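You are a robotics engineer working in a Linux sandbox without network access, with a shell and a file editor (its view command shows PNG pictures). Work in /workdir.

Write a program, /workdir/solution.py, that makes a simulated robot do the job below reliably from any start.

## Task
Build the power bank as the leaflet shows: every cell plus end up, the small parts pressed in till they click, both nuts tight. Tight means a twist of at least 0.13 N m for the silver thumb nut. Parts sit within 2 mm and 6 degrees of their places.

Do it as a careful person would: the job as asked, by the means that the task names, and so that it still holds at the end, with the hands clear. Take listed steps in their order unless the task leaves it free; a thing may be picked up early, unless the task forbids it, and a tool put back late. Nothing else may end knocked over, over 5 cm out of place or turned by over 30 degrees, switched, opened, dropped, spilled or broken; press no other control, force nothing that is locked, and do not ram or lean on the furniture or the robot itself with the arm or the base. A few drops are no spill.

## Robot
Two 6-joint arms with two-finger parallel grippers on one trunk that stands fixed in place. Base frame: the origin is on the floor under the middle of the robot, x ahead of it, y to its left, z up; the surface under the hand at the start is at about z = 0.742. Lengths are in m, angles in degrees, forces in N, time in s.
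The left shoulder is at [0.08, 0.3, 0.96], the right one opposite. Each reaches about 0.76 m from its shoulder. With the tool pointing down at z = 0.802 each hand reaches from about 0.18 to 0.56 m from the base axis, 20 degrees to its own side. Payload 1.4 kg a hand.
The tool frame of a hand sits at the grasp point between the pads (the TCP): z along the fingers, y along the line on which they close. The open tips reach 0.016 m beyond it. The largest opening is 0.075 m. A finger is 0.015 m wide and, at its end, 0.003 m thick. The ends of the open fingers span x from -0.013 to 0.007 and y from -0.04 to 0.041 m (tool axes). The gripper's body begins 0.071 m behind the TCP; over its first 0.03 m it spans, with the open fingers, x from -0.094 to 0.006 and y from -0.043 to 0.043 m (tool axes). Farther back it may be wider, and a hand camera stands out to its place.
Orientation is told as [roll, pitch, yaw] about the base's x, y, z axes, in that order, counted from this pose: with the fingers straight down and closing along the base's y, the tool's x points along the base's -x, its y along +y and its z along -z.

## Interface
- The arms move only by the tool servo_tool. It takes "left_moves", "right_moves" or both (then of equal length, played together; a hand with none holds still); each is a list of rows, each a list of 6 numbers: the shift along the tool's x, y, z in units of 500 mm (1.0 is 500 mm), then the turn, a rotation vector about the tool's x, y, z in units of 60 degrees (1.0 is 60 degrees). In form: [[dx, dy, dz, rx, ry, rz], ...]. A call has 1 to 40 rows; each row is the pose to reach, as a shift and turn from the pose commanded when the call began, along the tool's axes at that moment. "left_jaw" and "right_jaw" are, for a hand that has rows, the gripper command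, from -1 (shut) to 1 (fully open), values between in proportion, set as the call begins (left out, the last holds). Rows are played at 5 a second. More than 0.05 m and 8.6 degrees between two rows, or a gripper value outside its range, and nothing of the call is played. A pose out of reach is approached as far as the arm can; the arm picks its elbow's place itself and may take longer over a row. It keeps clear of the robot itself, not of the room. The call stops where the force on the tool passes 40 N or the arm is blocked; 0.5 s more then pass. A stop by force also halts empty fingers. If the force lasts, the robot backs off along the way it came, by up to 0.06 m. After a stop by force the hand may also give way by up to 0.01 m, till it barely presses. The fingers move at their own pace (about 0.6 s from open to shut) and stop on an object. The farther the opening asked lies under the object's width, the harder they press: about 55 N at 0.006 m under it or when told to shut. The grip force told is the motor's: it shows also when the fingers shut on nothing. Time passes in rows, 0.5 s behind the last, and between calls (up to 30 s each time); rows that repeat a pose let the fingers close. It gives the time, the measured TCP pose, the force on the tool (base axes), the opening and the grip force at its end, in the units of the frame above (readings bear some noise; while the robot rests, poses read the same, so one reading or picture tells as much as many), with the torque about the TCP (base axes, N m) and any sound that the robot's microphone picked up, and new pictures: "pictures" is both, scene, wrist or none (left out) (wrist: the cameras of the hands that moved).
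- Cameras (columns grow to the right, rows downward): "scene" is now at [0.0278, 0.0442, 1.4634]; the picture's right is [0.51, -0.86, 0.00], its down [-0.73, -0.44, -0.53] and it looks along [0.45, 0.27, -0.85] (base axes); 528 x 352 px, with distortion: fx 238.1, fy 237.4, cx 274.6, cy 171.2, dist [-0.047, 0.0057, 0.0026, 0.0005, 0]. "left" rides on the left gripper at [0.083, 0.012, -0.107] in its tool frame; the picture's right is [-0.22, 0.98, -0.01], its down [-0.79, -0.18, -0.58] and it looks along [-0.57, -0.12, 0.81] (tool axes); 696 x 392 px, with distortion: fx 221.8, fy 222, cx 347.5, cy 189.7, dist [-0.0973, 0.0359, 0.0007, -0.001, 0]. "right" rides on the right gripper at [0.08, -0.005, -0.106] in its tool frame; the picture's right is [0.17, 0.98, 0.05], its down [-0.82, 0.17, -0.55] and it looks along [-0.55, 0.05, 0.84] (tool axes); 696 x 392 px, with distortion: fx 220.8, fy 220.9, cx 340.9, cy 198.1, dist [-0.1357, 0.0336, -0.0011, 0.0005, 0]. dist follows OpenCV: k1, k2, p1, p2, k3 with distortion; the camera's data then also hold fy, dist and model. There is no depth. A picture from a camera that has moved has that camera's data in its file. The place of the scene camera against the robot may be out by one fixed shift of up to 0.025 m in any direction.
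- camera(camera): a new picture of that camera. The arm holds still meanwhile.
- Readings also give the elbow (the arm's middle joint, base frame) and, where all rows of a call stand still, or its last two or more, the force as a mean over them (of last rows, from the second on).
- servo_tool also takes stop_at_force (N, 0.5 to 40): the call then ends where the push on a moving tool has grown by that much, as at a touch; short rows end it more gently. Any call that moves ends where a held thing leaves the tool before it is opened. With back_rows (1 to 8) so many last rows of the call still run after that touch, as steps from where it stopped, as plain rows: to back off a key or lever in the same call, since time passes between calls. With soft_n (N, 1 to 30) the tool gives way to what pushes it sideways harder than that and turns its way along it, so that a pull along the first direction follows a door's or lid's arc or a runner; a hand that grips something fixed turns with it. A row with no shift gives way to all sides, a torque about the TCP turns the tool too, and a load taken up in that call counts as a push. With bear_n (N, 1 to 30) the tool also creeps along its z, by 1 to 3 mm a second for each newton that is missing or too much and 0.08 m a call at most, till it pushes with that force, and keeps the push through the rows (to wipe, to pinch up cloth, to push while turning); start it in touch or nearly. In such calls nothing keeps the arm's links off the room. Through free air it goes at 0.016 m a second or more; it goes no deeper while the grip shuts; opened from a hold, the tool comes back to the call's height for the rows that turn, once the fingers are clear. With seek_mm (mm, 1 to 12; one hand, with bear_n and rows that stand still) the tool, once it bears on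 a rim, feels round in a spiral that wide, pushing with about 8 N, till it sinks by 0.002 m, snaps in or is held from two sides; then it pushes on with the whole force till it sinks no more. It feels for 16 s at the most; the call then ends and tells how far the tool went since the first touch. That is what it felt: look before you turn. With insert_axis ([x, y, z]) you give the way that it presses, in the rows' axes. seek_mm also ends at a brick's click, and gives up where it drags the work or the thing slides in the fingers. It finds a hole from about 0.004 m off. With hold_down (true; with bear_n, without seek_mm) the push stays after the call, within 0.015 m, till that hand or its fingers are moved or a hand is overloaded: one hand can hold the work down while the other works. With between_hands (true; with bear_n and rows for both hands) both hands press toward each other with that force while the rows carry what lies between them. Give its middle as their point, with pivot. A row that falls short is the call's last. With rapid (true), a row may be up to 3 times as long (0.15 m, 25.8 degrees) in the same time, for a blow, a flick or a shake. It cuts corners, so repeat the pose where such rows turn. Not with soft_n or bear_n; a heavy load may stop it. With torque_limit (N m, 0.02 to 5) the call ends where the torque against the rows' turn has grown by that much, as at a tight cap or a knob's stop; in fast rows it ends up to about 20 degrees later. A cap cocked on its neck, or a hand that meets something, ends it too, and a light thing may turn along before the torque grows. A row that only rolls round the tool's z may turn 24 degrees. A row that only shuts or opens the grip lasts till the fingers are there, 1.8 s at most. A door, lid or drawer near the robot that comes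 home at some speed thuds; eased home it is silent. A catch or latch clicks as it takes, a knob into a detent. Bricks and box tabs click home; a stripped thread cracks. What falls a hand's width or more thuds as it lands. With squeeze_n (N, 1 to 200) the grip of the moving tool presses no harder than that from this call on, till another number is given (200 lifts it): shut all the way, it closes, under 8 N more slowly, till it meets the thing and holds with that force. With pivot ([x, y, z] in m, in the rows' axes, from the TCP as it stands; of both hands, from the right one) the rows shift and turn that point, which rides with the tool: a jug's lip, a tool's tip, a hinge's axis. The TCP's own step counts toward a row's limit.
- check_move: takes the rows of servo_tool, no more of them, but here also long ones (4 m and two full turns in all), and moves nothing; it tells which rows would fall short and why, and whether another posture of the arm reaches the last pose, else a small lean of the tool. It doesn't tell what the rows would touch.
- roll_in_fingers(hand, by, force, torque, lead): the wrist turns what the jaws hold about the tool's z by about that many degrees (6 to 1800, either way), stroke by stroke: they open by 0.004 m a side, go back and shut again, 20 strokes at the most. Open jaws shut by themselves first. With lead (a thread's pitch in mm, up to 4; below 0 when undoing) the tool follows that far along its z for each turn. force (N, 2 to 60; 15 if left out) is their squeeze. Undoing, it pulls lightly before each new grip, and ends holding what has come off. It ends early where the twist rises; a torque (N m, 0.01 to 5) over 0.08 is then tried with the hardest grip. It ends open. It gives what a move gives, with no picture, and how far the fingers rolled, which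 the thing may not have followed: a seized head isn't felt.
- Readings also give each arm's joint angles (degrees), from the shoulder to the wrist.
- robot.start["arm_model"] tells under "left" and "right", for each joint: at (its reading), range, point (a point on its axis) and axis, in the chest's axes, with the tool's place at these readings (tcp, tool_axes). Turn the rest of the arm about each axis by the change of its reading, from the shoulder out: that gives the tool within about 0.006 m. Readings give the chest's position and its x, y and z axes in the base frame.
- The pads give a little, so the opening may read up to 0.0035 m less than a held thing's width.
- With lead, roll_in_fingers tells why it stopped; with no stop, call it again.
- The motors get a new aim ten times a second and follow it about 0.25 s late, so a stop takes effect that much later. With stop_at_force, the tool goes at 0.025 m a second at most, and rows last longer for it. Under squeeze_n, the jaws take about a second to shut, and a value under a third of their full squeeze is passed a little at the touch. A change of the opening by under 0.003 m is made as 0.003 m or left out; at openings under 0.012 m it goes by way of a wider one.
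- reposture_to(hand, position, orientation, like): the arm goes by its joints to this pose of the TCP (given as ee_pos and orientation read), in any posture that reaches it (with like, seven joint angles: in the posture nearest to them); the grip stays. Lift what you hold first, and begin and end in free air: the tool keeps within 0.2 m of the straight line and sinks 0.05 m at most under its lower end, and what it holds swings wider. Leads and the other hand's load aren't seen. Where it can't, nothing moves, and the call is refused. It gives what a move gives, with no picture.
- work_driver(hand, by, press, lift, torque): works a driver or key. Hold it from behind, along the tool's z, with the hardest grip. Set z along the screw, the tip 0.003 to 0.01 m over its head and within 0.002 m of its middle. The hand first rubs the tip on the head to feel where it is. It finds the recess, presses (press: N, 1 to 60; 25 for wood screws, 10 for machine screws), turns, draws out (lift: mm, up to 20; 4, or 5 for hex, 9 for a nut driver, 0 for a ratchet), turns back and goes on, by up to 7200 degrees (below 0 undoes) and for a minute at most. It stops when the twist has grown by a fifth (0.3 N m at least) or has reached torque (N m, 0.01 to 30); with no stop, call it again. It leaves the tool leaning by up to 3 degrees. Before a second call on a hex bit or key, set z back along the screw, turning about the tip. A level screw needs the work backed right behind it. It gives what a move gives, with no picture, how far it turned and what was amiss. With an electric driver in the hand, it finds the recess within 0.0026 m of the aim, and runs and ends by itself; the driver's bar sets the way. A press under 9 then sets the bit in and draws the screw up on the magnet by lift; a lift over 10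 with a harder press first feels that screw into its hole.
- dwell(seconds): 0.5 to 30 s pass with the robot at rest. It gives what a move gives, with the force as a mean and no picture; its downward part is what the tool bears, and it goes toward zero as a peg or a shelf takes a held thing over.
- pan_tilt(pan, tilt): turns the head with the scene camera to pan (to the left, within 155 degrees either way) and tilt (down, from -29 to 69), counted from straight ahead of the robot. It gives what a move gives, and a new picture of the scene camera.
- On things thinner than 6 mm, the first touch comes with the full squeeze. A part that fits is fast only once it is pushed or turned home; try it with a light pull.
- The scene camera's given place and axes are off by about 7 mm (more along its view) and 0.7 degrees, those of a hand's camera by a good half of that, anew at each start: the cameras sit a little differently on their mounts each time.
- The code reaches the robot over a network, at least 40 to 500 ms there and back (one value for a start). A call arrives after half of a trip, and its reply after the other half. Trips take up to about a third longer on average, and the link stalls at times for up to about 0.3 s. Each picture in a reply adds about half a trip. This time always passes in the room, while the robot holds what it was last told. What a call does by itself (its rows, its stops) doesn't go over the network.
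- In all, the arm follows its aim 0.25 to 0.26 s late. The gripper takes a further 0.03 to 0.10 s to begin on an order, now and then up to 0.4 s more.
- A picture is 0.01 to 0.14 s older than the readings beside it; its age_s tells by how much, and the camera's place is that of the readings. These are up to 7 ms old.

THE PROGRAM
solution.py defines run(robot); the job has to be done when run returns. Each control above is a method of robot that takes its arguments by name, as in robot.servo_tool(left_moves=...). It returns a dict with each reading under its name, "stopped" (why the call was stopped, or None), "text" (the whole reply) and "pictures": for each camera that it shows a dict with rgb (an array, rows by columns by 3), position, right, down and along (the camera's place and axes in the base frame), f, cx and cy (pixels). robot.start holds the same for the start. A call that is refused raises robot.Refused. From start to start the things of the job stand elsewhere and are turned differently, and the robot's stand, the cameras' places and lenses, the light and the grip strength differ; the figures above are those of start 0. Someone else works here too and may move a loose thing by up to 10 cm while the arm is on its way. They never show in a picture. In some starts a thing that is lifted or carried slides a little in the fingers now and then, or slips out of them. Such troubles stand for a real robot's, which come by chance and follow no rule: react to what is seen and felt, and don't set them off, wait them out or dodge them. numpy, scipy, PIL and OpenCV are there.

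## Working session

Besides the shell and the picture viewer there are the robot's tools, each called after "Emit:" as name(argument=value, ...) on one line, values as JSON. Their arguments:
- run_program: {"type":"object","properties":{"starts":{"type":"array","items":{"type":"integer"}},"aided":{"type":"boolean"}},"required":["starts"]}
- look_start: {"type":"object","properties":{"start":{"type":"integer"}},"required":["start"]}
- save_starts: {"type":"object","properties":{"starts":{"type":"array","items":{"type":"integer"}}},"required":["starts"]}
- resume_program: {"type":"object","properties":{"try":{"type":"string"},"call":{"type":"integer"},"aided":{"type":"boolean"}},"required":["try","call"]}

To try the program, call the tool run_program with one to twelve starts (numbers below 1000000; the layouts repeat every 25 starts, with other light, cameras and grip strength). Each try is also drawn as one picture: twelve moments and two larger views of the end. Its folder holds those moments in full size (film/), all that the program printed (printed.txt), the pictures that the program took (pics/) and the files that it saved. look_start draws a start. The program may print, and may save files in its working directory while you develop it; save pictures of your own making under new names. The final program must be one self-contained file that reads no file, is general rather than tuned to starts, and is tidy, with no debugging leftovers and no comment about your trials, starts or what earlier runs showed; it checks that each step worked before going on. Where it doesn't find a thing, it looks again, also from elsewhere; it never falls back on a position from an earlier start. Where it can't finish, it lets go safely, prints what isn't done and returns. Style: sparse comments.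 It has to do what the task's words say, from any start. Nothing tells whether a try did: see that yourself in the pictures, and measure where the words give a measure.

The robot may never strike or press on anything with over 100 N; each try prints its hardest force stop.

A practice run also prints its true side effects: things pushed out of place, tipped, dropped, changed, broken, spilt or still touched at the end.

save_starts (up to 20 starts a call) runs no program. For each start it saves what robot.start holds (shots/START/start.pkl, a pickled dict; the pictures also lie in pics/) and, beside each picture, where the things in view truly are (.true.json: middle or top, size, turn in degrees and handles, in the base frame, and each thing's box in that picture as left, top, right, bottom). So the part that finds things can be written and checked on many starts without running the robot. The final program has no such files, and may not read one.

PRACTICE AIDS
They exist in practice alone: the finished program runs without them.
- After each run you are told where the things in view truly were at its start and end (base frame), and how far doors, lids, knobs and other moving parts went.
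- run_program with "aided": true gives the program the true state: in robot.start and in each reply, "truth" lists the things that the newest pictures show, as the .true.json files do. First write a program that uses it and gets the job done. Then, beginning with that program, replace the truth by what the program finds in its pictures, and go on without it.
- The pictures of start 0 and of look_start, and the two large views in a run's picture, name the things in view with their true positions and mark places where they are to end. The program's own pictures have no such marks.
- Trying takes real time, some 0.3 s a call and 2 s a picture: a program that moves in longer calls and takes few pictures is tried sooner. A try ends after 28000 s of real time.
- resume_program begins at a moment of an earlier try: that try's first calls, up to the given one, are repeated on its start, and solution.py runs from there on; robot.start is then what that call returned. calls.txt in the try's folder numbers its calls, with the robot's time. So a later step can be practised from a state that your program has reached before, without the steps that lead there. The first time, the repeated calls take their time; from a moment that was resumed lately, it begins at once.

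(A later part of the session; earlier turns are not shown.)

```bash
cd /workdir && wc -l src/* && cat src/60_grasp.py
```

```text
   172 src/00_geom.py
    44 src/02_calib.py
   301 src/05_shape.py
   152 src/10_view.py
   226 src/20_map.py
   176 src/25_fit.py
   318 src/30_scene.py
   164 src/40_arm.py
   228 src/50_rig.py
   587 src/60_grasp.py
   320 src/70_job.py
  2688 total


# ---------------------------------------------------------------- choosing grasps

# Place (x, y), direction and width of each pinch, the heights of the fingertips and of the part there, and a cost.
PINCHES = {
    **dict.fromkeys(("pink cell", "green cell"), [(0, 0, 0, 18, z, z + 10, (55 - z) / 25) for z in (55, 42, 28, 3)]),
    "contact plate": [(x, 0, 0, 44, z, 4, abs(x) / 25 + (z == 0)) for x in (0, -20, 20, -38, 38, -46, 46) for z in (-2.5, 0)],
    "charge board": [(x, 0, 0, 36, 0.3, 2.6, abs(x) / 25) for x in (0, -16, 16)],
    "lamp chip": [(0, 0, turn, 18, 2, 5, 0) for turn in (0, 90)],
    "port block": [(0, 0, 0, 30, 6, 15, 0), (0, 0, 90, 16, 6, 15, 0)],
    "sleeve": [(x, 0, 0, 54, 52, 70, abs(x) / 25) for x in (0, -20, 20, -40, 40, -50, 50)],
    "top plate": [(x, 0, 0, 54, 0.5, 6, abs(x) / 25) for x in (0, -20, 20, -40, 40, -50, 50)],
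    "nut": [(0, 0, 0, 20, 4.5, 13, 0)],
    "button": [(0, 0, 0, 12.3, 8.5, 14, 0)],
    "dome": [(0, 0, 0, 25.8, 8, 13.2, 0)],
}
SYMMETRY = {"lamp chip": 4, "port block": 2, "sleeve": 2}
PAD = MM * np.array([(x, 0, z) for x in np.arange(-9, 6.6, 0.5) for z in np.arange(-5, 14.1, 0.5) if z + abs(x) < 20])
Grasp = collections.namedtuple("Grasp", "T approach width opening cost")
Plan = collections.namedtuple("Plan", "cost thing arm grasp goal")


def grasps(thing):
    """The poses of a hand that pinches the thing as it lies, in the thing's frame."""
    return grasps_from(thing.shape, (0, 0, 1) if thing.upright else tuple(thing.T[2, :3].round(2)))


@functools.lru_cache(4)
def grasps_from(shape, up):
    found, scale, upright = [], shape.scale, up == (0, 0, 1)
    tall = shape.box[1, 2]
    for x, y, turn, width, tip, top, cost in PINCHES[shape.name] + [(0, 0, None, tall + 0.5, 0, tall, 3)]:
        axes = np.array([UP, -UP]) if turn is None else rot(2, np.arange(turn, 360, 15 if shape.round else 180) * DEG)[:, :, 1]
        axes = axes[abs(axes @ up) < 0.14 + 0.1 * (not shape.round)]
        if not len(axes) or upright and top < tall - 6:
            continue
        ahead = unit(np.cross(axes, up))
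        frames = pose(np.stack([ahead, axes, np.cross(ahead, axes)], -1), scale * np.array([x, y, (tip + top) / 2]))
        depth = (top - tip) / 2 if upright else np.clip(-((shape.edges[:, :3] - frames[0, :3, 3] / scale) @ up).min() - 1.5, 1, 4.5)
        twistable = upright and shape.box[1, :2].max() > max(14, 0.6 * width)
        for lean, twist in itertools.product(range(-45, 71, 5), (0, 12, -12, 24, -24, 35, -35) if twistable else (0,)):
            pad = PAD @ tool_axes(0, lean * DEG).T
            z = -depth * scale - pad[:, 2].min()
            touching = pad[(pad[:, 2] + z > -(tip + top) / 2 * scale) & (pad[:, 2] + z < depth * scale)]
            T = pose(tool_axes(0, lean * DEG), (-touching[:, 0].mean(), 0, z))
            opening = width * scale / np.cos(twist * DEG) + 16 * MM * abs(np.tan(twist * DEG)) + 14 * MM
            found += [Grasp(*poses, width * scale, min(opening, 0.075), cost + (lean / 50) ** 2 + abs(twist) / 8)
                      for poses in frames[:, None] @ spin(2, [0, twist * DEG]) @ T if opening < 0.084]
    return found


def alike(shape, T):
    """All poses in which the shape looks the same."""
    count = 24 if shape.round else SYMMETRY.get(shape.name, 1)
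    return (T[..., None, :, :] @ spin(2, np.arange(count) * 2 * np.pi / count)).reshape(-1, 4, 4)


def levelled(shape, R):
    """The nearest way for the shape to lie flat."""
    ways = np.r_[[unit(R[2] * [1, 1, 0])] if shape.round else compass(4), [UP, -UP]]
    return Rotation.align_vectors(UP, R @ ways[np.argmax(ways @ R[2])])[0].as_matrix() @ R


def placings(shape, places, lie):
    return places[:, None] @ spin(2, np.arange(24) * 15 * DEG) @ resting(shape, lie, 0)


def ends(shape):
    return shape.bounds() * [not shape.round, 0, 0]


def aside(shape, T, goal):
    return (apply(T, ends(shape)) - apply(goal, ends(shape)))[:, :2].ravel()


class Handler(Rig):
    """Picks parts up and steers them to their places."""

    STRADDLE, PITCH, TIGHT = 0.036, 0.75 * MM, 0.22
    setbacks = 0

    def strain(self, arm, tools, lift, thing, slant=0.25):
        """A cost that grows as the tool poses, also when lifted, near the arm's limits; endless where the hand has no room."""
        outer = np.r_[apply(arm.calibration.mount, corners((-0.023, -0.023, -0.03), (0.023, 0.023, 0))),
                      corners(*PALM[1]), [(-0.044, 0, -0.2), (0.02, 0, -0.12)]]
        costs = np.full(tools.shape[:-2], np.inf)
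        fine = (abs(tools[..., 2, 1]) < slant) & ((tools[..., 2, :3] @ outer.T).min(-1) + tools[..., 2, 3] > self.scene.level)
        room = np.minimum(*(arm.room(arm.joints(shift(z=z) @ tools[fine])) for z in (0, lift)))
        fine[fine] = room > 0
        costs[fine] = np.where(self.scene.inside(apply(tools[fine], outer), thing).any(-1), np.inf,
                               3 * np.exp(-room[room > 0] / (7 * DEG)) + 0.6 * abs(tools[fine][:, 2, 1]) / slant ** 2)
        return costs

    def choose_grasp(self, thing, goal, release, hover):
        """The cheapest plan to take the thing to the goal, over which the hand works between two heights."""
        shape, rooms, options = thing.shape, {}, []
        candidates, goals = grasps(thing), alike(shape, goal)
        poses, approaches = np.reshape([grasp[:2] for grasp in candidates], (-1, 2, 4, 4)).swapaxes(0, 1)

        def crowding(arm, T, gap):
            key = arm, round(gap, 3), T.round(3).tobytes()
            if key not in rooms:
                rooms[key] = self.clearance(arm, arm.joints(T), arm.hand(gap, (None, None)), [thing])
            return 1.5 * np.exp(-rooms[key] / (4 * MM)) if rooms[key] > -MM else np.inf

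        for arm in self.arms:
            picking = self.strain(arm, thing.T @ approaches, (20 if "cell" in shape.name else 5) * MM, thing)
            picking += [grasp.cost for grasp in candidates] + RANDOM.uniform(0, min(self.setbacks, 3), len(poses))
            costs = picking + 1.5 * self.strain(arm, shift(z=release) @ goals[:, None] @ poses, hover - release, thing)
            options += [Plan(costs[i, k], thing, arm, candidates[k], goals[i]) for i, k in np.argwhere(costs < 16)]
        best = Plan(np.inf, thing, None, None, None)
        for cost, _, arm, grasp, T in sorted(options, key=lambda plan: plan.cost):
            if cost > best.cost:
                break
            cost += crowding(arm, thing.T @ grasp.approach, grasp.opening)
            if cost < best.cost:
                cost += crowding(arm, shift(z=release) @ T @ grasp.T, grasp.width + 0.005)
                turned = moved(shift(z=3 * MM) @ thing.T @ grasp.approach @ inv(grasp.T), shape.balls())
                if cost < best.cost and (np.allclose(grasp.T, grasp.approach) or self.scene.clearance(turned, [thing]) > 0):
                    best = Plan(cost, thing, arm, grasp, T)
        return best

    def ease(self, thing, spots, candidates, costs):
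        """For each spot, the least cost of holding the thing there in one of the grasps, whose other costs are given by arm."""
        total = np.full(spots.shape[:-2], np.inf)
        for arm in self.arms:
            level = [self.strain(arm, spots[::-(len(spots) // 5 + 1)] @ grasp.T, 0, thing).min() if cost < 16 else np.inf
                     for grasp, cost in zip(candidates, costs[arm])]
            for k in np.argsort(costs[arm] + level)[:min(12, np.isfinite(level).sum())]:
                total = np.minimum(total, costs[arm][k] + self.strain(arm, spots @ candidates[k].T, 5 * MM, thing))
        return total

    def choose_stopover(self, thing, task=None, lie=np.eye(3), avoid=None):
        """A plan that sets the thing down where a new grasp can go on with the task; its cost covers both."""
        shape, start, candidates, places = thing.shape, thing.T, grasps(thing), self.scene.free_spots(thing)
        spots, rests = (placings(shape, places, R) for R in (lie, levelled(shape, lie)))
        best = Plan(np.inf, thing, None, None, None)
        if not candidates or not len(spots):
            return best
        _, approaches, _, _, own = (np.array(column) for column in zip(*candidates))
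        remoteness = sum(norm(spots[..., :2, 3] - arm.base[:2]) for arm in self.arms)
        costs = self.ease(thing, spots, candidates, {arm: own + self.strain(arm, start @ approaches, 5 * MM, thing) for arm in self.arms})
        costs += 3 * remoteness + RANDOM.uniform(0, 0.5, costs.shape)
        if avoid:
            costs[norm(spots[..., :3, 3] - avoid.middle) < 0.15] = np.inf
        if task:
            (goal, release, hover), rested = task, Thing(shape, rests[0, 0])
            turns = len(alike(shape, start)) if rested.upright else 1
            candidates = grasps(rested)[::24 if turns == 24 else 1]
            poses, _, _, _, own = (np.array(column) for column in zip(*candidates))
            tools = shift(z=release) @ alike(shape, goal)[:, None] @ poses
            going = self.ease(thing, rests, candidates, {arm: own + self.strain(arm, tools, hover - release, thing).min(0) for arm in self.arms})
            costs += np.min([np.roll(going, k, 1) for k in range(0, 24, 24 // turns)], axis=0, initial=30)
        for tried in range(25):
            k = np.unravel_index(costs.argmin(), costs.shape)
            if costs[k] == np.inf or (tried > 5 and (best.cost < 30 or best.arm is None)):
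                break
            costs += 3 * np.exp(-norm(spots[..., :3, 3] - spots[k][:3, 3]) / 0.05 - norm(spots[..., :3, 0] - spots[k][:3, 0]) * (not shape.round))
            plan = self.choose_grasp(thing, spots[k], MM, 8 * MM)
            thing.T = rests[k]
            onward = min(self.choose_grasp(thing, *task).cost, 30 + 20 * remoteness[k]) if task and plan.arm else 3 * remoteness[k]
            thing.T = start
            best = min(best, plan._replace(cost=plan.cost + onward), key=lambda plan: plan.cost)
        return best

    def choose_turn(self, thing):
        """A plan that sets the thing down nearer to upright, or else as it lies at a better place for that."""
        def lies(tilt):
            return [rot(axis, sign * tilt * DEG) for axis in (0, 1) for sign in (1, -1)][:1 if shape.round or not tilt else 4]

        def task(tilt):
            few = places[[abs(norm((places[:, :3, 3] - arm.base)[:, :2]) - reach).argmin() for arm in self.arms for reach in (0.22, 0.42)]]
            return np.array([placings(shape, few, lie)[:, ::2] for lie in lies(tilt)]), MM, 8 * MM

        shape, places = thing.shape, self.scene.free_spots(thing)
        tilts, onward = (0,) if "cell" in shape.name else (0, 10, 18), None
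        if thing.T[2, 2] < -0.5:
            tilts, onward = ((90, 100), task(10)) if len(shape.lies) > 2 else ((60, 70, 80), None)
        for tilt in tilts:
            plan = min((self.choose_stopover(thing, onward, lie) for lie in lies(tilt)), key=lambda plan: plan.cost)
            if plan.arm:
                return plan
        return self.choose_stopover(thing, task(tilts[-1]), levelled(shape, thing.T[:3, :3]))

    def remoteness(self, point):
        return min(norm((point - arm.base)[:2]) for arm in self.arms)

    def settle(self, arm, goal, miss, tries=6):
        """Steers the joints to the goal till the miss, in shares of what is allowed, is small enough."""
        aim, T = arm.aim_for(goal), arm.tool_at(goal)
        way = arm.trail(arm.line(T))
        self.make_room(arm, [goal])
        for k in range(tries):
            self.follow(arm, way + arm.shiver(aim))
            self.look(arm)
            arm.bias += 0.15 * np.clip(aim - arm.reading - arm.bias, -0.3 * DEG, 0.3 * DEG)
            trace("   miss", (arm.tool - T)[:3, 3] / MM, round(miss(), 1), round(arm.view.support))
            if miss() < 1 + 0.2 * k:
                break
            aim, way = aim + arm.towards(T) / min(1.2 + 0.4 * k, 2), []

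    def confirm(self, arm, thing, near=False):
        """Makes sure that the thing still lies where it was seen; from near, the hand's shadow leaves less to judge by."""
        views, before = [self.look(arm)], thing.T
        others = [other for other in self.scene.things if other is not thing]
        fit([thing.doubt(1.5 if near else 3, 0.5, 0.5, 3)], views, others)
        rating = likeness(thing, views, others)(thing.T[None], 0)[0]
        placed = arm.view.support > 40
        searches = 0 if near or thing.reviewed and placed else 1 if thing.reviewed else 2
        for flat, turn, gain, least in [(5, 6, 1.15, 0.15), (15, 15, 1.4, 0.3)][:searches]:
            if rating < 0.4:
                rival = Thing(thing.shape, before).doubt(flat, 0.5, 0.5, turn)
                better = search(rival, views, others, 400)
                if better > max(gain * rating, least):
                    fit([rival.doubt(2, 0.5, 0.5, 3)], views, others)
                    thing.T, rating = rival.T, better
        trace("  seen", (thing.T - before)[:3, 3] / MM, round(rating, 2), round(thing.agreement, 2), round(arm.view.support))
        if rating < 0.15 * thing.shape.plainness and not near and not thing.reviewed:
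            self.lose(thing, "is no longer where it was")
        if norm(thing.T[:3, 3] - before[:3, 3]) > (4 if near or placed else 7) * MM:
            self.unsure.append(thing)
            raise Trouble(f"the {thing} has moved")
        thing.reviewed = False

    def pick(self, plan):
        _, thing, arm, grasp, _ = plan
        above = self.rise(arm, arm.joints(thing.T @ grasp.approach), arm.hand(grasp.opening), [thing])
        self.travel(arm, above[min(3, len(above) - 1)], grasp.opening)
        self.focus = thing
        self.confirm(arm, thing)
        T = thing.T @ grasp.approach
        allowed = MM * np.array([1.5, 1.5, 1.5 if T[2, 3] > self.scene.level + 0.05 and thing.radius > 0.03 else 0.6])
        self.steer(arm, thing, T, allowed)
        self.confirm(arm, thing, near=True)
        self.focus = None
        for rows, squeeze in (9, 6), (3, 30):
            arm.play([arm.aim] * rows, gap=0, squeeze_n=squeeze)
        trace("  gap", arm.gap / MM, round(grasp.width / MM, 1))
        if not -4 * MM < arm.gap - grasp.width < 2 * MM:
            self.follow(arm, [arm.aim] * 4, gap=max(grasp.opening, arm.gap + 8 * MM))
            self.back_off(arm, thing)
            self.lose(thing, "was not caught well")
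        # The shutting fingers centre the part and turn it into line.
        grip = inv(self.look(arm).tool) @ thing.T
        pinch = grip @ grasp.T
        grip = shift(y=-pinch[1, 3]) @ about(pinch[:3, 3], cv2.Rodrigues(np.cross(pinch[:3, 1], [0, 1, 0]))[0]) @ grip
        arm.held, arm.grip, arm.sure_grip, arm.width = thing, grip, grip, arm.gap
        self.gauge(arm, slips=[(0.5, 0.5)])
< truncated lines 263-364 >
...DEG)[0]) @ goal @ inv(arm.grip)

        k = np.arange(49)
        stages = np.c_[np.interp(k, [3, 17, 33, 43], [-1.5, 10, 10, 0]), np.interp(k, [17, 35], [14, 0]), np.interp(k, [0, 1, 26, 43], [0.5, 0, 0, -4])]
        for way in np.outer([1, -1], unit(np.cross(arm.tool[:3, 1], UP))):
            path, start = arm.joints(np.array([tools(*stage) for stage in stages])), tools(*stages[0]) @ arm.grip
            if arm.room(path).min() > 3 * DEG and self.can_hold(arm, start):
                touch = self.line_up(arm, start, 0.7 * MM)
                self.lower(arm, touch, (arm.held.T - start)[2, 3])
                self.follow(arm, arm.stir(touch, 1.3, 48) + path[1:] - path[0] + arm.yielding(arm.q, goal[:3, 3], -3 * UP))
                return True
        return False

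    def slide(self, arm, seat, height):
        """Moves the held part straight up or down, with a trembling wrist."""
        way = arm.trail(arm.line(shift(z=height - seat.miss(arm.held)[1]) @ arm.tool, 1.2 * MM))
        self.follow(arm, [aim + (-1) ** k * 1.5 * arm.STICTION * WRIST_ONLY for k, aim in enumerate(way)] + way[-1:])
        self.look(arm)

    def can_hold(self, arm, goal, room=0.0):
        q = arm.joints(goal @ inv(arm.grip))
        return arm.room(q) > -2 * DEG and self.clearance(arm, q, arm.hand(load=(None, None))) > room

    def set_aside(self, arm):
        """Sets the held thing down on a free spot nearby, upright if the grip allows it."""
        thing = arm.held
        for lie in np.eye(3), (arm.tool @ arm.grip)[:3, :3]:
            spots = placings(thing.shape, self.scene.free_spots(thing), lie).reshape(-1, 4, 4)
            costs = self.strain(arm, spots @ inv(arm.grip), 0.01, thing) + 4 * norm(spots[:, :3, 3] - thing.middle) - 200 * spots[:, 2, 3]
            for k in np.argsort(costs)[:min(300, np.isfinite(costs).sum())]:
                if self.can_hold(arm, shift(z=4 * MM) @ spots[k]):
                    return self.set_down(arm, spots[k])
        raise Trouble(f"there is no room to set the {thing} down")

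    def set_down(self, arm, goal):
        self.travel(arm, arm.joints(shift(z=8 * MM) @ goal @ inv(arm.grip)))
        self.follow(arm, arm.shiver(arm.aim_for(arm.joints(shift(z=8 * MM) @ goal @ inv(arm.grip)))))
        self.gauge(arm)
        self.follow(arm, arm.trail(arm.line(shift(z=goal[2, 3] - arm.held.T[2, 3] - 2 * MM) @ arm.tool, 1.5 * MM)))
        self.gauge(arm)
        thing = arm.held
        ground = goal[2, 3] - thing.shape.reach(-goal[2, :3])
        thing.T = shift(*thing.middle[:2]) @ spin(2, heading(thing.T @ inv(goal))) @ resting(thing.shape, levelled(thing.shape, goal[:3, :3]), ground)
        self.let_go(arm)

    def let_go(self, arm):
        thing, width = arm.held, arm.gap
        gaps = [min(width + extra, 0.075) for extra in (0.014, 0.01, 0.006)]
        gap = next((g for g in gaps if self.clearance(arm, arm.q, arm.hand(g, (None, None))) > MM), gaps[-1])
        arm.held = None
        self.follow(arm, [arm.aim] * 4, gap=gap)
        self.back_off(arm, thing)

    def back_off(self, arm, thing):
        self.follow(arm, arm.trail(self.rise(arm, arm.q, arm.hand(), [thing])[1:4]))

    def choose_touch(self, thing, spots, force, roll=0, ways=np.zeros((1, 3)), depth=0.4 * MM):
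        """The cost, the arm and the tool poses with which the shut fingers, reaching below the spots by the depth, push them along the ways."""
        grid = np.array(list(itertools.product(range(0, 360, 10), range(-20, 71, 5), range(-roll, roll + 1, 22))))
        grid = grid + bool(roll) * RANDOM.uniform(-1, 1, grid.shape) * [5, 2.5, 11]
        R = tool_axes(grid[:, 0] * DEG, grid[:, 1] * DEG) @ rot(2, grid[:, 2] * DEG)
        tips = np.concatenate([np.linspace(hull[:4], hull[4:], 6) for hull in hand_hulls(0)[[3, 4, 9, 10]]]).reshape(-1, 3) @ np.swapaxes(R, 1, 2)
        level = tips[..., 2:].min(1, keepdims=True) + depth
        weights = np.swapaxes(np.exp(tips @ ways.T / MM) * (tips[..., 2:] < level), 1, 2)
        tools = pose(R[:, None], spots - weights @ tips / weights.sum(2, keepdims=True) * [1, 1, 0] - level * UP)
        costs = np.array([self.strain(arm, tools, 0.01, thing, 1).max(1) + 2 * norm(arm.tool[:3, 3] - spots[0]) for arm in self.arms])
        costs += (grid[:, 1] / 35) ** 2 + abs(grid[:, 2]) / 200
        for i, k in list(zip(*np.unravel_index(np.argsort(costs, None), costs.shape)))[:min(500, np.isfinite(costs).sum())]:
            arm = self.arms[i]
            if all(arm.room(q + arm.yielding(q, spot, -force * UP)) > 0
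                   and self.clearance(arm, arm.swung(q, -3 * MM * bool(roll)), arm.hand(0), [thing]) > (1.5 - min(self.setbacks, 3)) * MM
                   for q, spot in zip(arm.joints(tools[k]), spots)):
                return costs[i, k], arm, tools[k]
        return np.inf, None, None

    def touch_down(self, arm, T, height=7 * MM):
        self.travel(arm, arm.swung(arm.joints(T), height + 5 * MM), 0)
        self.look(arm)
        above = arm.tool_at(arm.swung(arm.joints(T), height))
        self.settle(arm, arm.joints(above), lambda: norm((arm.tool - above)[:2, 3]) / (1.2 * MM))
        touch = arm.aim + arm.swung(arm.q, T[2, 3] - arm.tool[2, 3]) - arm.q + arm.DRAG * SHOULDER_ONLY
        self.follow(arm, np.linspace(arm.aim, touch, 6))

    def press(self, thing, top):
        """Pushes the thing down with shut fingers, and tells whether it clicked."""
        spot = apply(thing.T, top)
        _, arm, tools = self.choose_touch(thing, spot[None], 35)
        if arm is None:
            raise Trouble(f"no hand can press the {thing}")
        self.touch_down(arm, tools[0])
        clicked = self.push(arm, spot)
        self.back_off(arm, thing)
        return clicked

    def pulls(self, thing):
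        """Ways to draw a small thing along under a fingertip: a cost, its poses, and the touch."""
        top = (*thing.middle[:2], thing.T[2, 3] + thing.shape.reach(thing.T[2, :3]))
        for way, length in itertools.product(compass(16), np.arange(0.02, 0.13, 0.01)):
            moves = pose(p=np.linspace(0, length, 6)[:, None] * way)
            last = self.remoteness(thing.middle + length * way)
            if last < max(self.remoteness(thing.middle) - 0.015, 0.55):
                bare = sample(self.scene.bare, (thing.middle[:2] + moves[:, :2, 3] - self.scene.AREA[0]) / Mosaic.PITCH) > 0.012
                cost = 40 * length * (3 - 2 * bare.mean()) + 100 * max(last - 0.65, 0) + 8 * (last > 0.668)
                start = np.interp(self.remoteness(thing.middle), (0.725, 0.742), (-5 * MM, 5 * MM))
                yield cost, moves @ thing.T, dict(spots=top + np.linspace(start, length + 3 * MM, 6)[:, None] * way)

    def swings(self, thing):
        """Ways to turn a long thing by a push at one end, likewise."""
        (x, y, tall), lift = thing.shape.bounds()[1], thing.T[2, 3] - self.scene.level
        for angle, end in itertools.product(DEG * np.array([25, -25, 40, -40, 55, -55, 70, -70]), (1, -1)):
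            pivot, side = apply(thing.T, (-end * x * (0.15 if lift > 7 * MM else 0.7), 0, 0)), end * np.sign(angle)
            poses = np.array([about(pivot, R) @ thing.T for R in rot(2, np.linspace(0, angle, 5))])
            spots = apply(np.r_[[thing.T @ shift(y=-side * 9 * MM)], poses], [(end * (x - 10 * MM), -side * y, tall - 2 * MM)])[:, 0]
            ways = side * poses[[0, *range(5)], :3, 1]
            outward = self.remoteness(spots[2]) > self.remoteness(spots[1])
            if outward and tall > 0.02:
                spots[:, 2] = self.scene.level + 0.03
            depth = spots[0, 2] - self.scene.level - 5 * MM
            yield 3 * abs(angle) + 7 * outward, poses, dict(spots=spots, ways=ways, depth=np.clip(depth, MM, 0.025 if outward else 0.012))

    def choose_coax(self, thing, bound=np.inf):
        """The cheapest way under the bound to shift the thing with a fingertip: its cost, the arm, its tool poses and where the thing ends."""
        small = thing.shape.round or thing.radius < 0.025
        start, skip, options, best = thing.T, [thing, *self.scene.risers[:0 if small else None]], [], (bound, None, None, None)
        for cost, poses, touch in sorted(self.pulls(thing) if small else self.swings(thing), key=lambda way: way[0]):
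            rooms = [self.scene.clearance(moved(T, thing.shape.balls()), skip, False) for T in (start, *poses)]
            if min(rooms) > min(rooms[0] - MM, 2 * MM) and len(options) < 40 and cost + 3 < bound:
                thing.T, cost = poses[-1], cost + RANDOM.uniform(0, min(0.4 * self.setbacks ** 2, 3))
                options.append((cost + min(self.choose_grasp(thing, thing.T, MM, MM).cost, 30) / 2, thing.T, touch))
                thing.T = start
        for cost, end, touch in sorted(options, key=lambda option: option[0]):
            if cost + 3 < best[0]:
                touching, arm, tools = self.choose_touch(thing, force=4, roll=110, **touch)
                best = min(best, (cost + touching, arm, tools, end), key=lambda option: option[0])
        return best

    def coax(self, thing, arm, tools, end):
        """Moves the shut fingers along, resting lightly on the thing or on the ground unless they work high over it."""
        trace("coax", thing, arm.side, offset(thing.T, end) / np.repeat([MM, DEG], 3), arm.joints(tools[0]) / DEG, round(np.arccos(-tools[0, 2, 2]) / DEG), round(self.remoteness(end[:3, 3]), 3))
        small, self.focus = thing.shape.round or thing.radius < 0.025, thing
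        self.unsure += [thing, *self.scene.neighbours(thing)]
        self.touch_down(arm, tools[0], 7 * MM if small else 16 * MM)
        way = arm.way(np.concatenate([np.linspace(a, b, 4, endpoint=False) for a, b in zip(tools, tools[1:])] + [tools[-1:]]))
        weight = [arm.yielding(q, thing.middle, -(2.5 if small else 1.2 * (thing.shape.name != "sleeve")) * UP) for q in way]
        self.follow(arm, [arm.aim_for(way[0]) + weight[0]] * 2)
        self.follow(arm, np.add(arm.trail(way), weight))
        thing.T = end
        self.follow(arm, arm.trail([arm.swung(arm.q, z * MM) for z in (5, 12, 20, 28)]))

    def push(self, arm, spot, forces=(8, 15, 21, 27, 33), **options):
        """Pushes down at the spot, harder and harder, and tells whether something clicked."""
        q, arm.heard, extra = arm.q, "", np.zeros(3)
        for force in forces:
            stopped = arm.play(np.linspace(arm.aim, arm.aim_for(q) + arm.yielding(q, spot, extra - force * UP), 6), **options)
            extra += [0.3, 0.3, 0.7] * np.clip(arm.force - force * UP, -4, 4)
            trace("   press", force, arm.force, arm.heard)
            if arm.clicked or stopped:
                break
        self.follow(arm, np.linspace(arm.aim, arm.aim_for(q), 8))
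        return arm.clicked

    def choose_stroke(self, nut):
        """The arm, and its grasps on the nut one after another, for the longest clockwise stroke."""
        options = []
        for arm, grasp in itertools.product(self.arms, grasps(nut)[::24]):
            if grasp.T[0, 2] > np.sin(12 * DEG):
                outward = np.arctan2(*apply(inv(nut.T), arm.base)[1::-1]) + np.pi
                poses = spin(2, outward - np.arange(-112, 113, 7) * DEG) @ grasp.T
                joints = arm.joints(nut.T @ poses)
                free = [arm.room(q) > 3 * DEG and self.clearance(arm, q, arm.hand(self.STRADDLE), [nut]) > 3 * MM for q in joints]
                for good, cost in (free, 9), (free & (joints[:, 2] > 45 * DEG), 0):
                    runs = [list(run) for fine, run in itertools.groupby(range(len(poses)), good.__getitem__) if fine]
                    cost += 3 * grasp.T[0, 2] + RANDOM.uniform(0, 3 * self.setbacks)
                    options += [(len(run) - cost, arm, poses[run]) for run in runs if len(run) > 3]
        if not options:
            raise Trouble("no hand can turn the nut")
        return max(options, key=lambda option: option[0])[1:]

    def straddle(self, arm, nut, grasp):
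        T = nut.T @ grasp
        if norm(offset(arm.tool, T) / np.repeat([6 * MM, 20 * DEG], 3)) > 1:
            self.travel(arm, arm.swung(arm.joints(T), 0.018), self.STRADDLE)
            self.look(arm)
        self.steer(arm, nut, T, 1.1 * MM)

    def stroke(self, arm, tools, squeeze):
        """Turns with a grip so light that it slips on a snug nut, and swings back open."""
        way = arm.way(tools)
        slid_off = arm.play([arm.aim] * 7 + arm.trail(way), gap=0, squeeze_n=squeeze) or arm.gap < 15 * MM
        back = way[:norm(way - arm.q).argmin() + 1][::-1]
        trace("  stroke", round(arm.gap / MM, 1), (arm.tool - tools[-1])[:3, 3] / MM)
        self.follow(arm, [arm.aim] * 4 + arm.trail([*back, back[-1]]), gap=self.STRADDLE)
        return not slid_off

    def twist_home(self, arm, nut, grasp):
        """Turns the nut in small steps with a hard grip, and tells whether it came tight."""
        def twist(count):
            for _ in range(count):
                turns.append(arm.joints(about(nut.middle, rot(2, -2.5 * DEG * len(turns))) @ start))
                self.follow(arm, [aim + turns[-1] - turns[0]] * 3)
                yield (arm.torque + np.cross(arm.tool[:3, 3] - nut.middle, arm.force))[2]

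        self.straddle(arm, nut, grasp)
        start, aim, turns, twists = arm.tool, arm.aim, [arm.q], [0, 0]
        friction = np.mean(list(twist(4))[1:])
        self.follow(arm, [arm.aim] * 7, gap=0, squeeze_n=50)
        for reading in twist(16):
            twists.append(reading - friction)
            if np.mean(twists[-3:]) > self.TIGHT or twists[-1] > 1.8 * self.TIGHT:
                break
        trace("  twist", round(friction, 2), np.round(np.array(twists) * 100))
        tight = arm.gap > 15 * MM and np.mean(twists[-3:]) > 0.9 * self.TIGHT
        self.follow(arm, [arm.aim_for(arm.q)] * 2)
        self.follow(arm, [arm.aim] * 4, gap=self.STRADDLE)
        return tight

    def screw(self, nut, seat, height):
        """Spins the nut down from the given height over its seat, and tells whether it came tight."""
        nut.T = seat.at()
        arm, poses = self.choose_stroke(nut)
        self.make_room(arm, arm.joints(nut.T @ poses))
        advance, middle = self.PITCH * 7 * (len(poses) - 1) / 360, max(len(poses) // 2 - 4, 0)
        misses, tight = 0, False
        for squeeze in 8, *[15] * 10:
            for k in range(int(max(height, 0.7 * MM) / advance) + 1):
                nut.T = seat.at(max(height - (k + 1) * advance, 0))
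                if misses or k % 5 == 0:
                    self.straddle(arm, nut, poses[0])
                misses = 0 if self.stroke(arm, nut.T @ poses, squeeze) else misses + 1
                if misses > 3:
                    break
            self.follow(arm, arm.trail(arm.way(nut.T @ poses[:middle + 1])))
            height, tight = 0, self.twist_home(arm, nut, poses[middle])
            if tight or misses > 3:
                break
        self.back_off(arm, nut)
        return tight
```

```bash
cd /workdir && cat src/70_job.py
```

```text
# ---------------------------------------------------------------- the job

# A part, what it goes on and where, the height and play of each mouth on its way in, and where it is let go (mm).
Step = collections.namedtuple("Step", "name base at z mouths release")
STEPS = [
    *(Step("pink cell", "holder", at, 4, [(66, 2.2), (18, 0.8)], 11) for at in POCKETS[:4]),
    *(Step("green cell", "holder", at, 4, [(66, 2.2), (18, 0.8)], 11) for at in POCKETS[4:]),
    Step("contact plate", "holder", (0, 0), 69.8, [(30, 1.2)], 1),
    Step("charge board", "contact plate", (0, 0), 4.8, [(1.2, 0.5)], 1),
    Step("lamp chip", "charge board", LAMP_AT, 3, [(1.6, 0.5)], 1),
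    Step("port block", "charge board", PORT_AT, 3, [(1.6, 0.5)], 1),
    Step("sleeve", "holder", (0, 0), 16.2, [(84, 3), (58, 2), (6, 0.5)], 0.5),
    Step("top plate", "holder", (0, 0), 86.2, [(13, 0.5)], 1),
    *(Step("nut", "top plate", at, 6, [(7.5, 0.4)], 4) for at in STUDS),
    Step("button", "top plate", BUTTON_AT, 0, [(6, 0.3)], 1),
    Step("dome", "top plate", LAMP_AT, 0, [(6, 0.4)], 1),
]
SNAPS = "charge board", "lamp chip", "port block", "button", "dome"


class Seat:
    def __init__(self, step, scene):
        self.name, self.base, self.clicked, self.pressed = step.name, scene.named(step.base)[0], False, False
        scale = self.base.shape.scale
        self.T, self.mouths, self.release = shift(*scale * np.array([*step.at, step.z])), scale * np.array(step.mouths), scale * step.release
        self.hover = self.mouths[0, 0] + 8 * MM

    def at(self, height=0.0):
        return self.base.T @ shift(z=height) @ self.T

    def nearest(self, thing):
        """The one of the seat's equal poses that is turned most like the thing."""
        return min(alike(thing.shape, self.at()), key=lambda T: norm(offset(T, thing.T)[3:]))

    def miss(self, thing):
        """How far the thing lies beside and over its seat, and how far it is turned."""
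        d = offset(self.nearest(thing), thing.T)
        return norm(d[:2]), d[2], norm(d[3:5 if thing.shape.round else 6])

    def holds(self, thing):
        beside, over, turned = self.miss(thing)
        return beside < 2 * MM and turned < 5 * DEG and -3 * MM < over < self.mouths[-1, 0] + 2 * MM


class Builder(Handler):
    """Follows the leaflet, and looks after each step at what has come of it."""

    def take_stock(self):
        ahead = 0.52 * unit(np.multiply(self.robot.start["pictures"]["scene"]["along"], [1, 1, 0]))
        for arm in self.arms:
            arm.rest = arm.beside(ahead)
            arm.play([arm.aim_for(arm.rest)], gap=0.02)
        centre = self.work_centre(ahead)
        for aside in 0, 0.12, -0.12:
            with contextlib.suppress(Trouble):
                scene = Scene(self.survey(centre + [0, aside, 0], Arm.picture))
                mosaic = Mosaic(scene.views, *scene.AREA)
                scene.find_holder(mosaic)
                self.scene = scene
                break
        else:
            raise Trouble("the cell holder is not to be seen")
        found = scene.find_parts(mosaic) + scene.find_parts(mosaic, any_lie=True)
        scene.map_table(mosaic)
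        scene.boards.append(fence(scene.holder))
        for arm in self.arms:
            arm.rest = arm.beside(scene.holder.middle, 52)
        self.unsure = [thing for thing in found if thing.shape.name in PARTS
                       and (thing.shape.name == "nut" or not thing.upright or thing.rating < (0.4 if thing.radius < 0.025 else 0.3)
                            or "cell" in thing.shape.name and polarity(thing, scene.views, scene.things) < 0.3)]
        scene.views = []

    def views_of(self, points, count, skip=(), eyes=(), **options):
        views = []
        for k in range(count):
            nearest = sorted(self.arms, key=lambda arm: norm(arm.base - points.mean(0)) + 0.15 * (arm.view in views[k - 1:]))
            arm = next((arm for arm in nearest if self.watch(arm, points, [*eyes, *(view.eye for view in views)], skip=skip, **options)), None)
            views += [self.look(arm)] if arm else []
        return views

    def review(self, thing):
        """Looks closely at a thing from several sides, to see that it is there and how it lies."""
        views = self.views_of(thing.corners + 2 * MM * UP, 3, [thing], slopes=(35, 65))
        self.unsure.remove(thing)
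        if views:
            found = self.scene.identify(self.scene.refine(thing, views), views)
            thing.T, thing.rating = found.T, found.rating
            trace("review", thing, thing.middle / MM, round(thing.T[2, 2]), round(thing.rating, 2))
            if thing.rating < (0.27 - 0.007 * self.setbacks) * thing.shape.plainness or not self.scene.is_real(thing):
                self.scene.mistaken.append(thing)
                self.lose(thing, "was not what it seemed")
            thing.reviewed = thing.rating > (0.37 - 0.03 * self.setbacks) * thing.shape.plainness and self.setbacks > 0
        if "cell" in thing.shape.name:
            self.find_plus_end(thing, views)

    def find_plus_end(self, cell, views):
        length, across = 65 * cell.shape.scale, [cell.middle + np.cross(cell.T[:3, 2], UP)] * 2
        for z in length + 2 * MM, -2 * MM:
            if abs(polarity(cell, views, self.scene.things)) < 0.5 and abs(cell.T[2, 2]) < 0.9:
                views = views + self.views_of(apply(cell.T, 5 * MM * compass(6) + z * UP), 1, eyes=across, slopes=(25, 45))
        trace("polarity", round(polarity(cell, views, self.scene.things), 2))
        if polarity(cell, views, self.scene.things) < -0.3 * cell.upright:
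            cell.T = cell.T @ pose(rot(0, np.pi), length * UP)

    def seek(self):
        """Looks for the missing parts, first about the place where one was last seen, then all over the table."""
        scene = self.scene
        if self.last_seen is not None:
            spot = np.array([*self.last_seen[:2], scene.level + 0.02])
            views = self.views_of(spot + np.r_[0.11 * compass(10), 0.05 * compass(6)], 4, slopes=(55, 80), near=0.22)
            area, self.last_seen = (spot[:2] - 0.2, spot[:2] + 0.2), None
        else:
            for arm in sorted(self.arms, key=lambda arm: -arm.tool[2, 3]):
                self.park(arm)
            views, area = self.survey(scene.holder.middle + RANDOM.uniform(-0.1, 0.1, 3), self.look), scene.AREA
            self.setbacks += 1
        if views:
            mosaic = Mosaic(views, *area)
            self.unsure += [thing for thing in scene.loose() if scene.seems_gone(thing, views)]
            self.unsure += scene.find_parts(mosaic, least=0.4) + scene.find_parts(mosaic, True, 0.25 - 0.012 * self.setbacks)
            scene.note_clutter(scene.clutter.data)

    def fetch(self, seat):
        """Picks up a part for the seat, or else does what is needed to get at one."""
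        task, things, holder = (seat.at(), seat.release, seat.hover), self.scene.loose(seat.name), self.scene.holder
        things = [t for t in things if (abs(apply(inv(holder.T), t.middle)) < holder.shape.bounds()[1] + 0.015).all()] or things
        plans = [self.choose_grasp(thing, *task) if thing.upright else Plan(np.inf, thing, None, None, None) for thing in things]
        for plan in sorted(plans, key=lambda plan: plan.cost):
            thing = plan.thing
            trace("plan", thing, thing.middle / MM, plan.arm and plan.arm.side, round(plan.cost, 1), plan.arm and round(np.arccos(-plan.grasp.T[2, 2]) / DEG))
            if plan.cost > 9:
                stopover = self.choose_stopover(thing, task) if thing.upright else self.choose_turn(thing)
                if stopover.cost < plan.cost + 3:
                    return self.shunt(stopover)
            if plan.arm:
                seat.T = inv(seat.base.T) @ plan.goal
                return self.pick(plan)
        self.setbacks += 1
        return self.make_way(thing)

    def make_way(self, thing):
        """Shifts a thing that no hand can pinch, or a loose part that keeps the hands from it."""
        (cost, *coaxing), plan, things = self.choose_coax(thing), None, self.scene.things
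        for other in sorted(set(self.scene.loose()) - {thing}, key=lambda other: other.shape.distance(other.T, thing.middle))[:3]:
            things.remove(other)
            freed = self.choose_coax(thing, min(self.choose_grasp(thing, thing.T, MM, MM).cost / 2, cost - 4))[0] + 4.1
            things.append(other)
            if freed < cost:
                way = self.choose_stopover(other, avoid=thing) if other.upright else self.choose_turn(other)
                cost, plan = (freed, way) if way.arm else (cost, plan)
        trace("make way", round(cost, 1))
        if plan:
            return self.shunt(plan)
        if cost == np.inf:
            self.unsure.append(thing)
            raise Trouble(f"no hand can take the {thing}")
        return self.coax(thing, *coaxing)

    def shunt(self, plan):
        trace("shunt", plan.thing, plan.arm.side, round(plan.cost, 1), plan.goal[:3, 3] / MM, round(plan.goal[2, 2], 2))
        turned = not plan.thing.upright
        self.pick(plan)
        self.set_down(plan.arm, plan.goal)
        if turned:
            self.unsure.append(plan.thing)

    def sight(self, arm, seat, anew=False):
        """Finds the held part and its seat, with the other hand's camera brought to where it sees both."""
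        held, eyes = arm.held, [self.look(a).eye for a in (arm, arm.partner)[:1 + anew]]
        edges = held.shape.balls()[::len(held.shape.balls()) // 24, :3]
        points = np.r_[apply(held.T, edges), apply(seat.at(seat.mouths[-1, 0]), edges[::2])]
        self.watch(arm.partner, points, eyes, (15, 40) if seat.base.shape.name == "top plate" else (25, 60), skip=[held])
        self.gauge(arm, seat.base)

    def drive(self, arm, seat, mouth, depth):
        """Takes a part that has entered the mouth on to the depth, and tells whether it got there."""
        thing = arm.held
        if seat.miss(thing)[1] > depth + 0.5 * MM:
            self.slide(arm, seat, depth - MM)
        if depth > seat.release:
            return seat.miss(thing)[1] < (mouth + depth) / 2
        if seat.name in SNAPS and not thing.shape.round and not arm.clicked:
            self.push(arm, thing.middle, gap=0, squeeze_n=50)
        elif seat.miss(thing)[1] > depth + 1.5 * MM and not arm.clicked:
            self.push(arm, thing.middle, (5, 10), gap=0, squeeze_n=50)
        seat.clicked = seat.name in SNAPS and arm.clicked
        if seat.clicked:
            return True
        self.sight(arm, seat, anew=mouth < 2.5 * MM)
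        beside, over, turned = seat.miss(thing)
        trace("   driven", round(beside / MM, 1), round(over / MM, 1), round(turned / DEG, 1))
        if mouth < 2.5 * MM:
            return beside + turned * thing.radius < 1.5 * MM and over < mouth + MM
        return beside < 3.5 * MM and over < max(depth + 3 * MM, mouth - 8 * MM) and over < mouth - 1.5 * MM

    def pass_mouth(self, arm, seat, mouth, play, depth):
        """Tries again and again, with the other hand's camera at new places, and tells whether the part went in."""
        for attempt in range(8):
            self.sight(arm, seat, anew=attempt in (2, 4, 6))
            if not self.can_hold(arm, seat.at(seat.release), -2.5 * MM):
                break
            within = seat.miss(arm.held)[1] < mouth - 3 * MM
            if (within or self.enter(arm, seat, mouth, play, attempt)) and self.drive(arm, seat, mouth, depth):
                return True
            self.slide(arm, seat, max(mouth, seat.miss(arm.held)[1]) + 5 * MM)
        return False

    def insert(self, arm, seat):
        """Takes the held part into its seat, and tells whether it went in."""
        self.look(arm)
        if not self.can_hold(arm, seat.at(seat.release), -2.5 * MM):
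            return False
        beside, _, turned = seat.miss(arm.held)
        if beside > 4 * MM or turned > 5 * DEG:
            self.travel(arm, arm.joints(seat.at(seat.hover) @ inv(arm.grip)))
        arm.heard, self.focus = "", seat.base
        depths = [*seat.mouths[1:, 0] + 6 * MM, seat.release]
        return all(self.pass_mouth(arm, seat, *mouth, depth) for mouth, depth in zip(seat.mouths, depths))

    def inspect(self, thing, seat):
        """Finds the part in or on its seat, with both cameras, and from other sides if that leaves doubt."""
        views, before, start = [self.look(arm) for arm in self.arms], seat.base.T, thing.T
        fit([seat.base.doubt(0.7, 0.1, 0.01, 0.7)], views, self.scene.things)
        self.scene.move_stack(seat.base, before)
        others = [other for other in self.scene.things if other is not thing]
        for more in 0, 2:
            views, trials = views + self.views_of(thing.corners + 2 * MM * UP, more, [thing]), []
            for T, doubt, trust in (seat.nearest(thing), (0.7, 1.5, 1, 1), 1), (start, (0.7, 1.5, 1, 1), 0.95), (start, (2, 2, 8, 3), 0.8):
                trials.append(Thing(thing.shape, T).doubt(*doubt))
                trials[-1].rating = search(trials[-1], views, others, colour_weight=0.6) * trust
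            best = max(trials, key=merit)
            fit([best], views, others, (2, 1.5))
            thing.T, thing.rating = best.T, best.rating
            trace("  inspect", thing, offset(seat.nearest(thing), thing.T) / np.repeat([MM, DEG], 3), [round(100 * t.rating) for t in trials], round(thing.rating, 2), 0)
            if thing.rating > 0.35 or seat.clicked:
                return
        if thing.rating < 0.24:
            self.lose(thing, "is not to be seen in its place")

    def finish(self, thing, seat):
        """Drives a part that lies in its seat home, and tells whether it is fast there."""
        over, self.focus = seat.miss(thing)[1], seat.base
        if seat.name == "nut":
            if self.screw(thing, seat, np.clip(over, 0, 5 * MM)):
                return True
            self.setbacks += 3
            self.inspect(thing, seat)
        elif seat.clicked if seat.name in SNAPS else over < 1.5 * MM:
            return True
        elif (seat.name in SNAPS or thing.shape.round) and not seat.pressed:
            seat.pressed = True
            seat.clicked = self.press(thing, UP * (3 * MM if seat.name == "charge board" else thing.shape.bounds()[1, 2]))
            self.inspect(thing, seat)
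        else:
            self.setbacks += 1
            self.fetch(seat)
        return False

    def advance(self, seat):
        """Does the next thing that the step needs, and returns the part once it is home."""
        arm, self.focus = next((arm for arm in self.arms if arm.held), None), None
        seated = next(filter(seat.holds, self.scene.loose(seat.name)), None)
        if arm:
            thing, seat.pressed = arm.held, False
            if thing.shape.name == seat.name and self.insert(arm, seat):
                self.look(arm)
                self.let_go(arm)
                self.inspect(thing, seat)
                return seat.clicked and thing
            self.setbacks += 1
            self.set_aside(arm)
        elif self.unsure:
            self.review(self.unsure[0])
        elif self.last_seen is not None or not self.scene.loose(seat.name):
            self.seek()
        elif seated:
            return self.finish(seated, seat) and seated
        else:
            self.fetch(seat)
        return None

    def carry_out(self, step):
        seat, self.setbacks, reason = Seat(step, self.scene), 0, f"the {step.name} does not go home"
        for _ in range(60):
            try:
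                thing = self.advance(seat)
            except (Trouble, ValueError, self.robot.Refused) as trouble:
                trace("TROUBLE", trouble, __import__("traceback").format_exc() if isinstance(trouble, ValueError) else "")
                thing, reason, self.setbacks = None, str(trouble), self.setbacks + 1
            if thing:
                thing.T = seat.nearest(thing)
                self.scene.stack.append(thing)
                return
            if self.setbacks > 12:
                break
        raise Trouble(reason)

    def withdraw(self):
        for arm in sorted(self.arms, key=lambda arm: not arm.held) * 2 if self.scene else []:
            with contextlib.suppress(Trouble, self.robot.Refused):
                if arm.held:
                    self.set_aside(arm)
                if norm(arm.q - arm.rest) > 10 * DEG:
                    self.park(arm)


def run(robot):
    builder, steps = Builder(robot), list(STEPS)
    try:
        builder.take_stock()
        while steps:
            builder.carry_out(steps[0])
            steps.pop(0)
        print("The power bank is built.")
    except Exception as trouble:
        print(f"Stopped: {trouble}. Not done: {', '.join(step.name for step in steps)}.")
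    finally:
        builder.withdraw()
```

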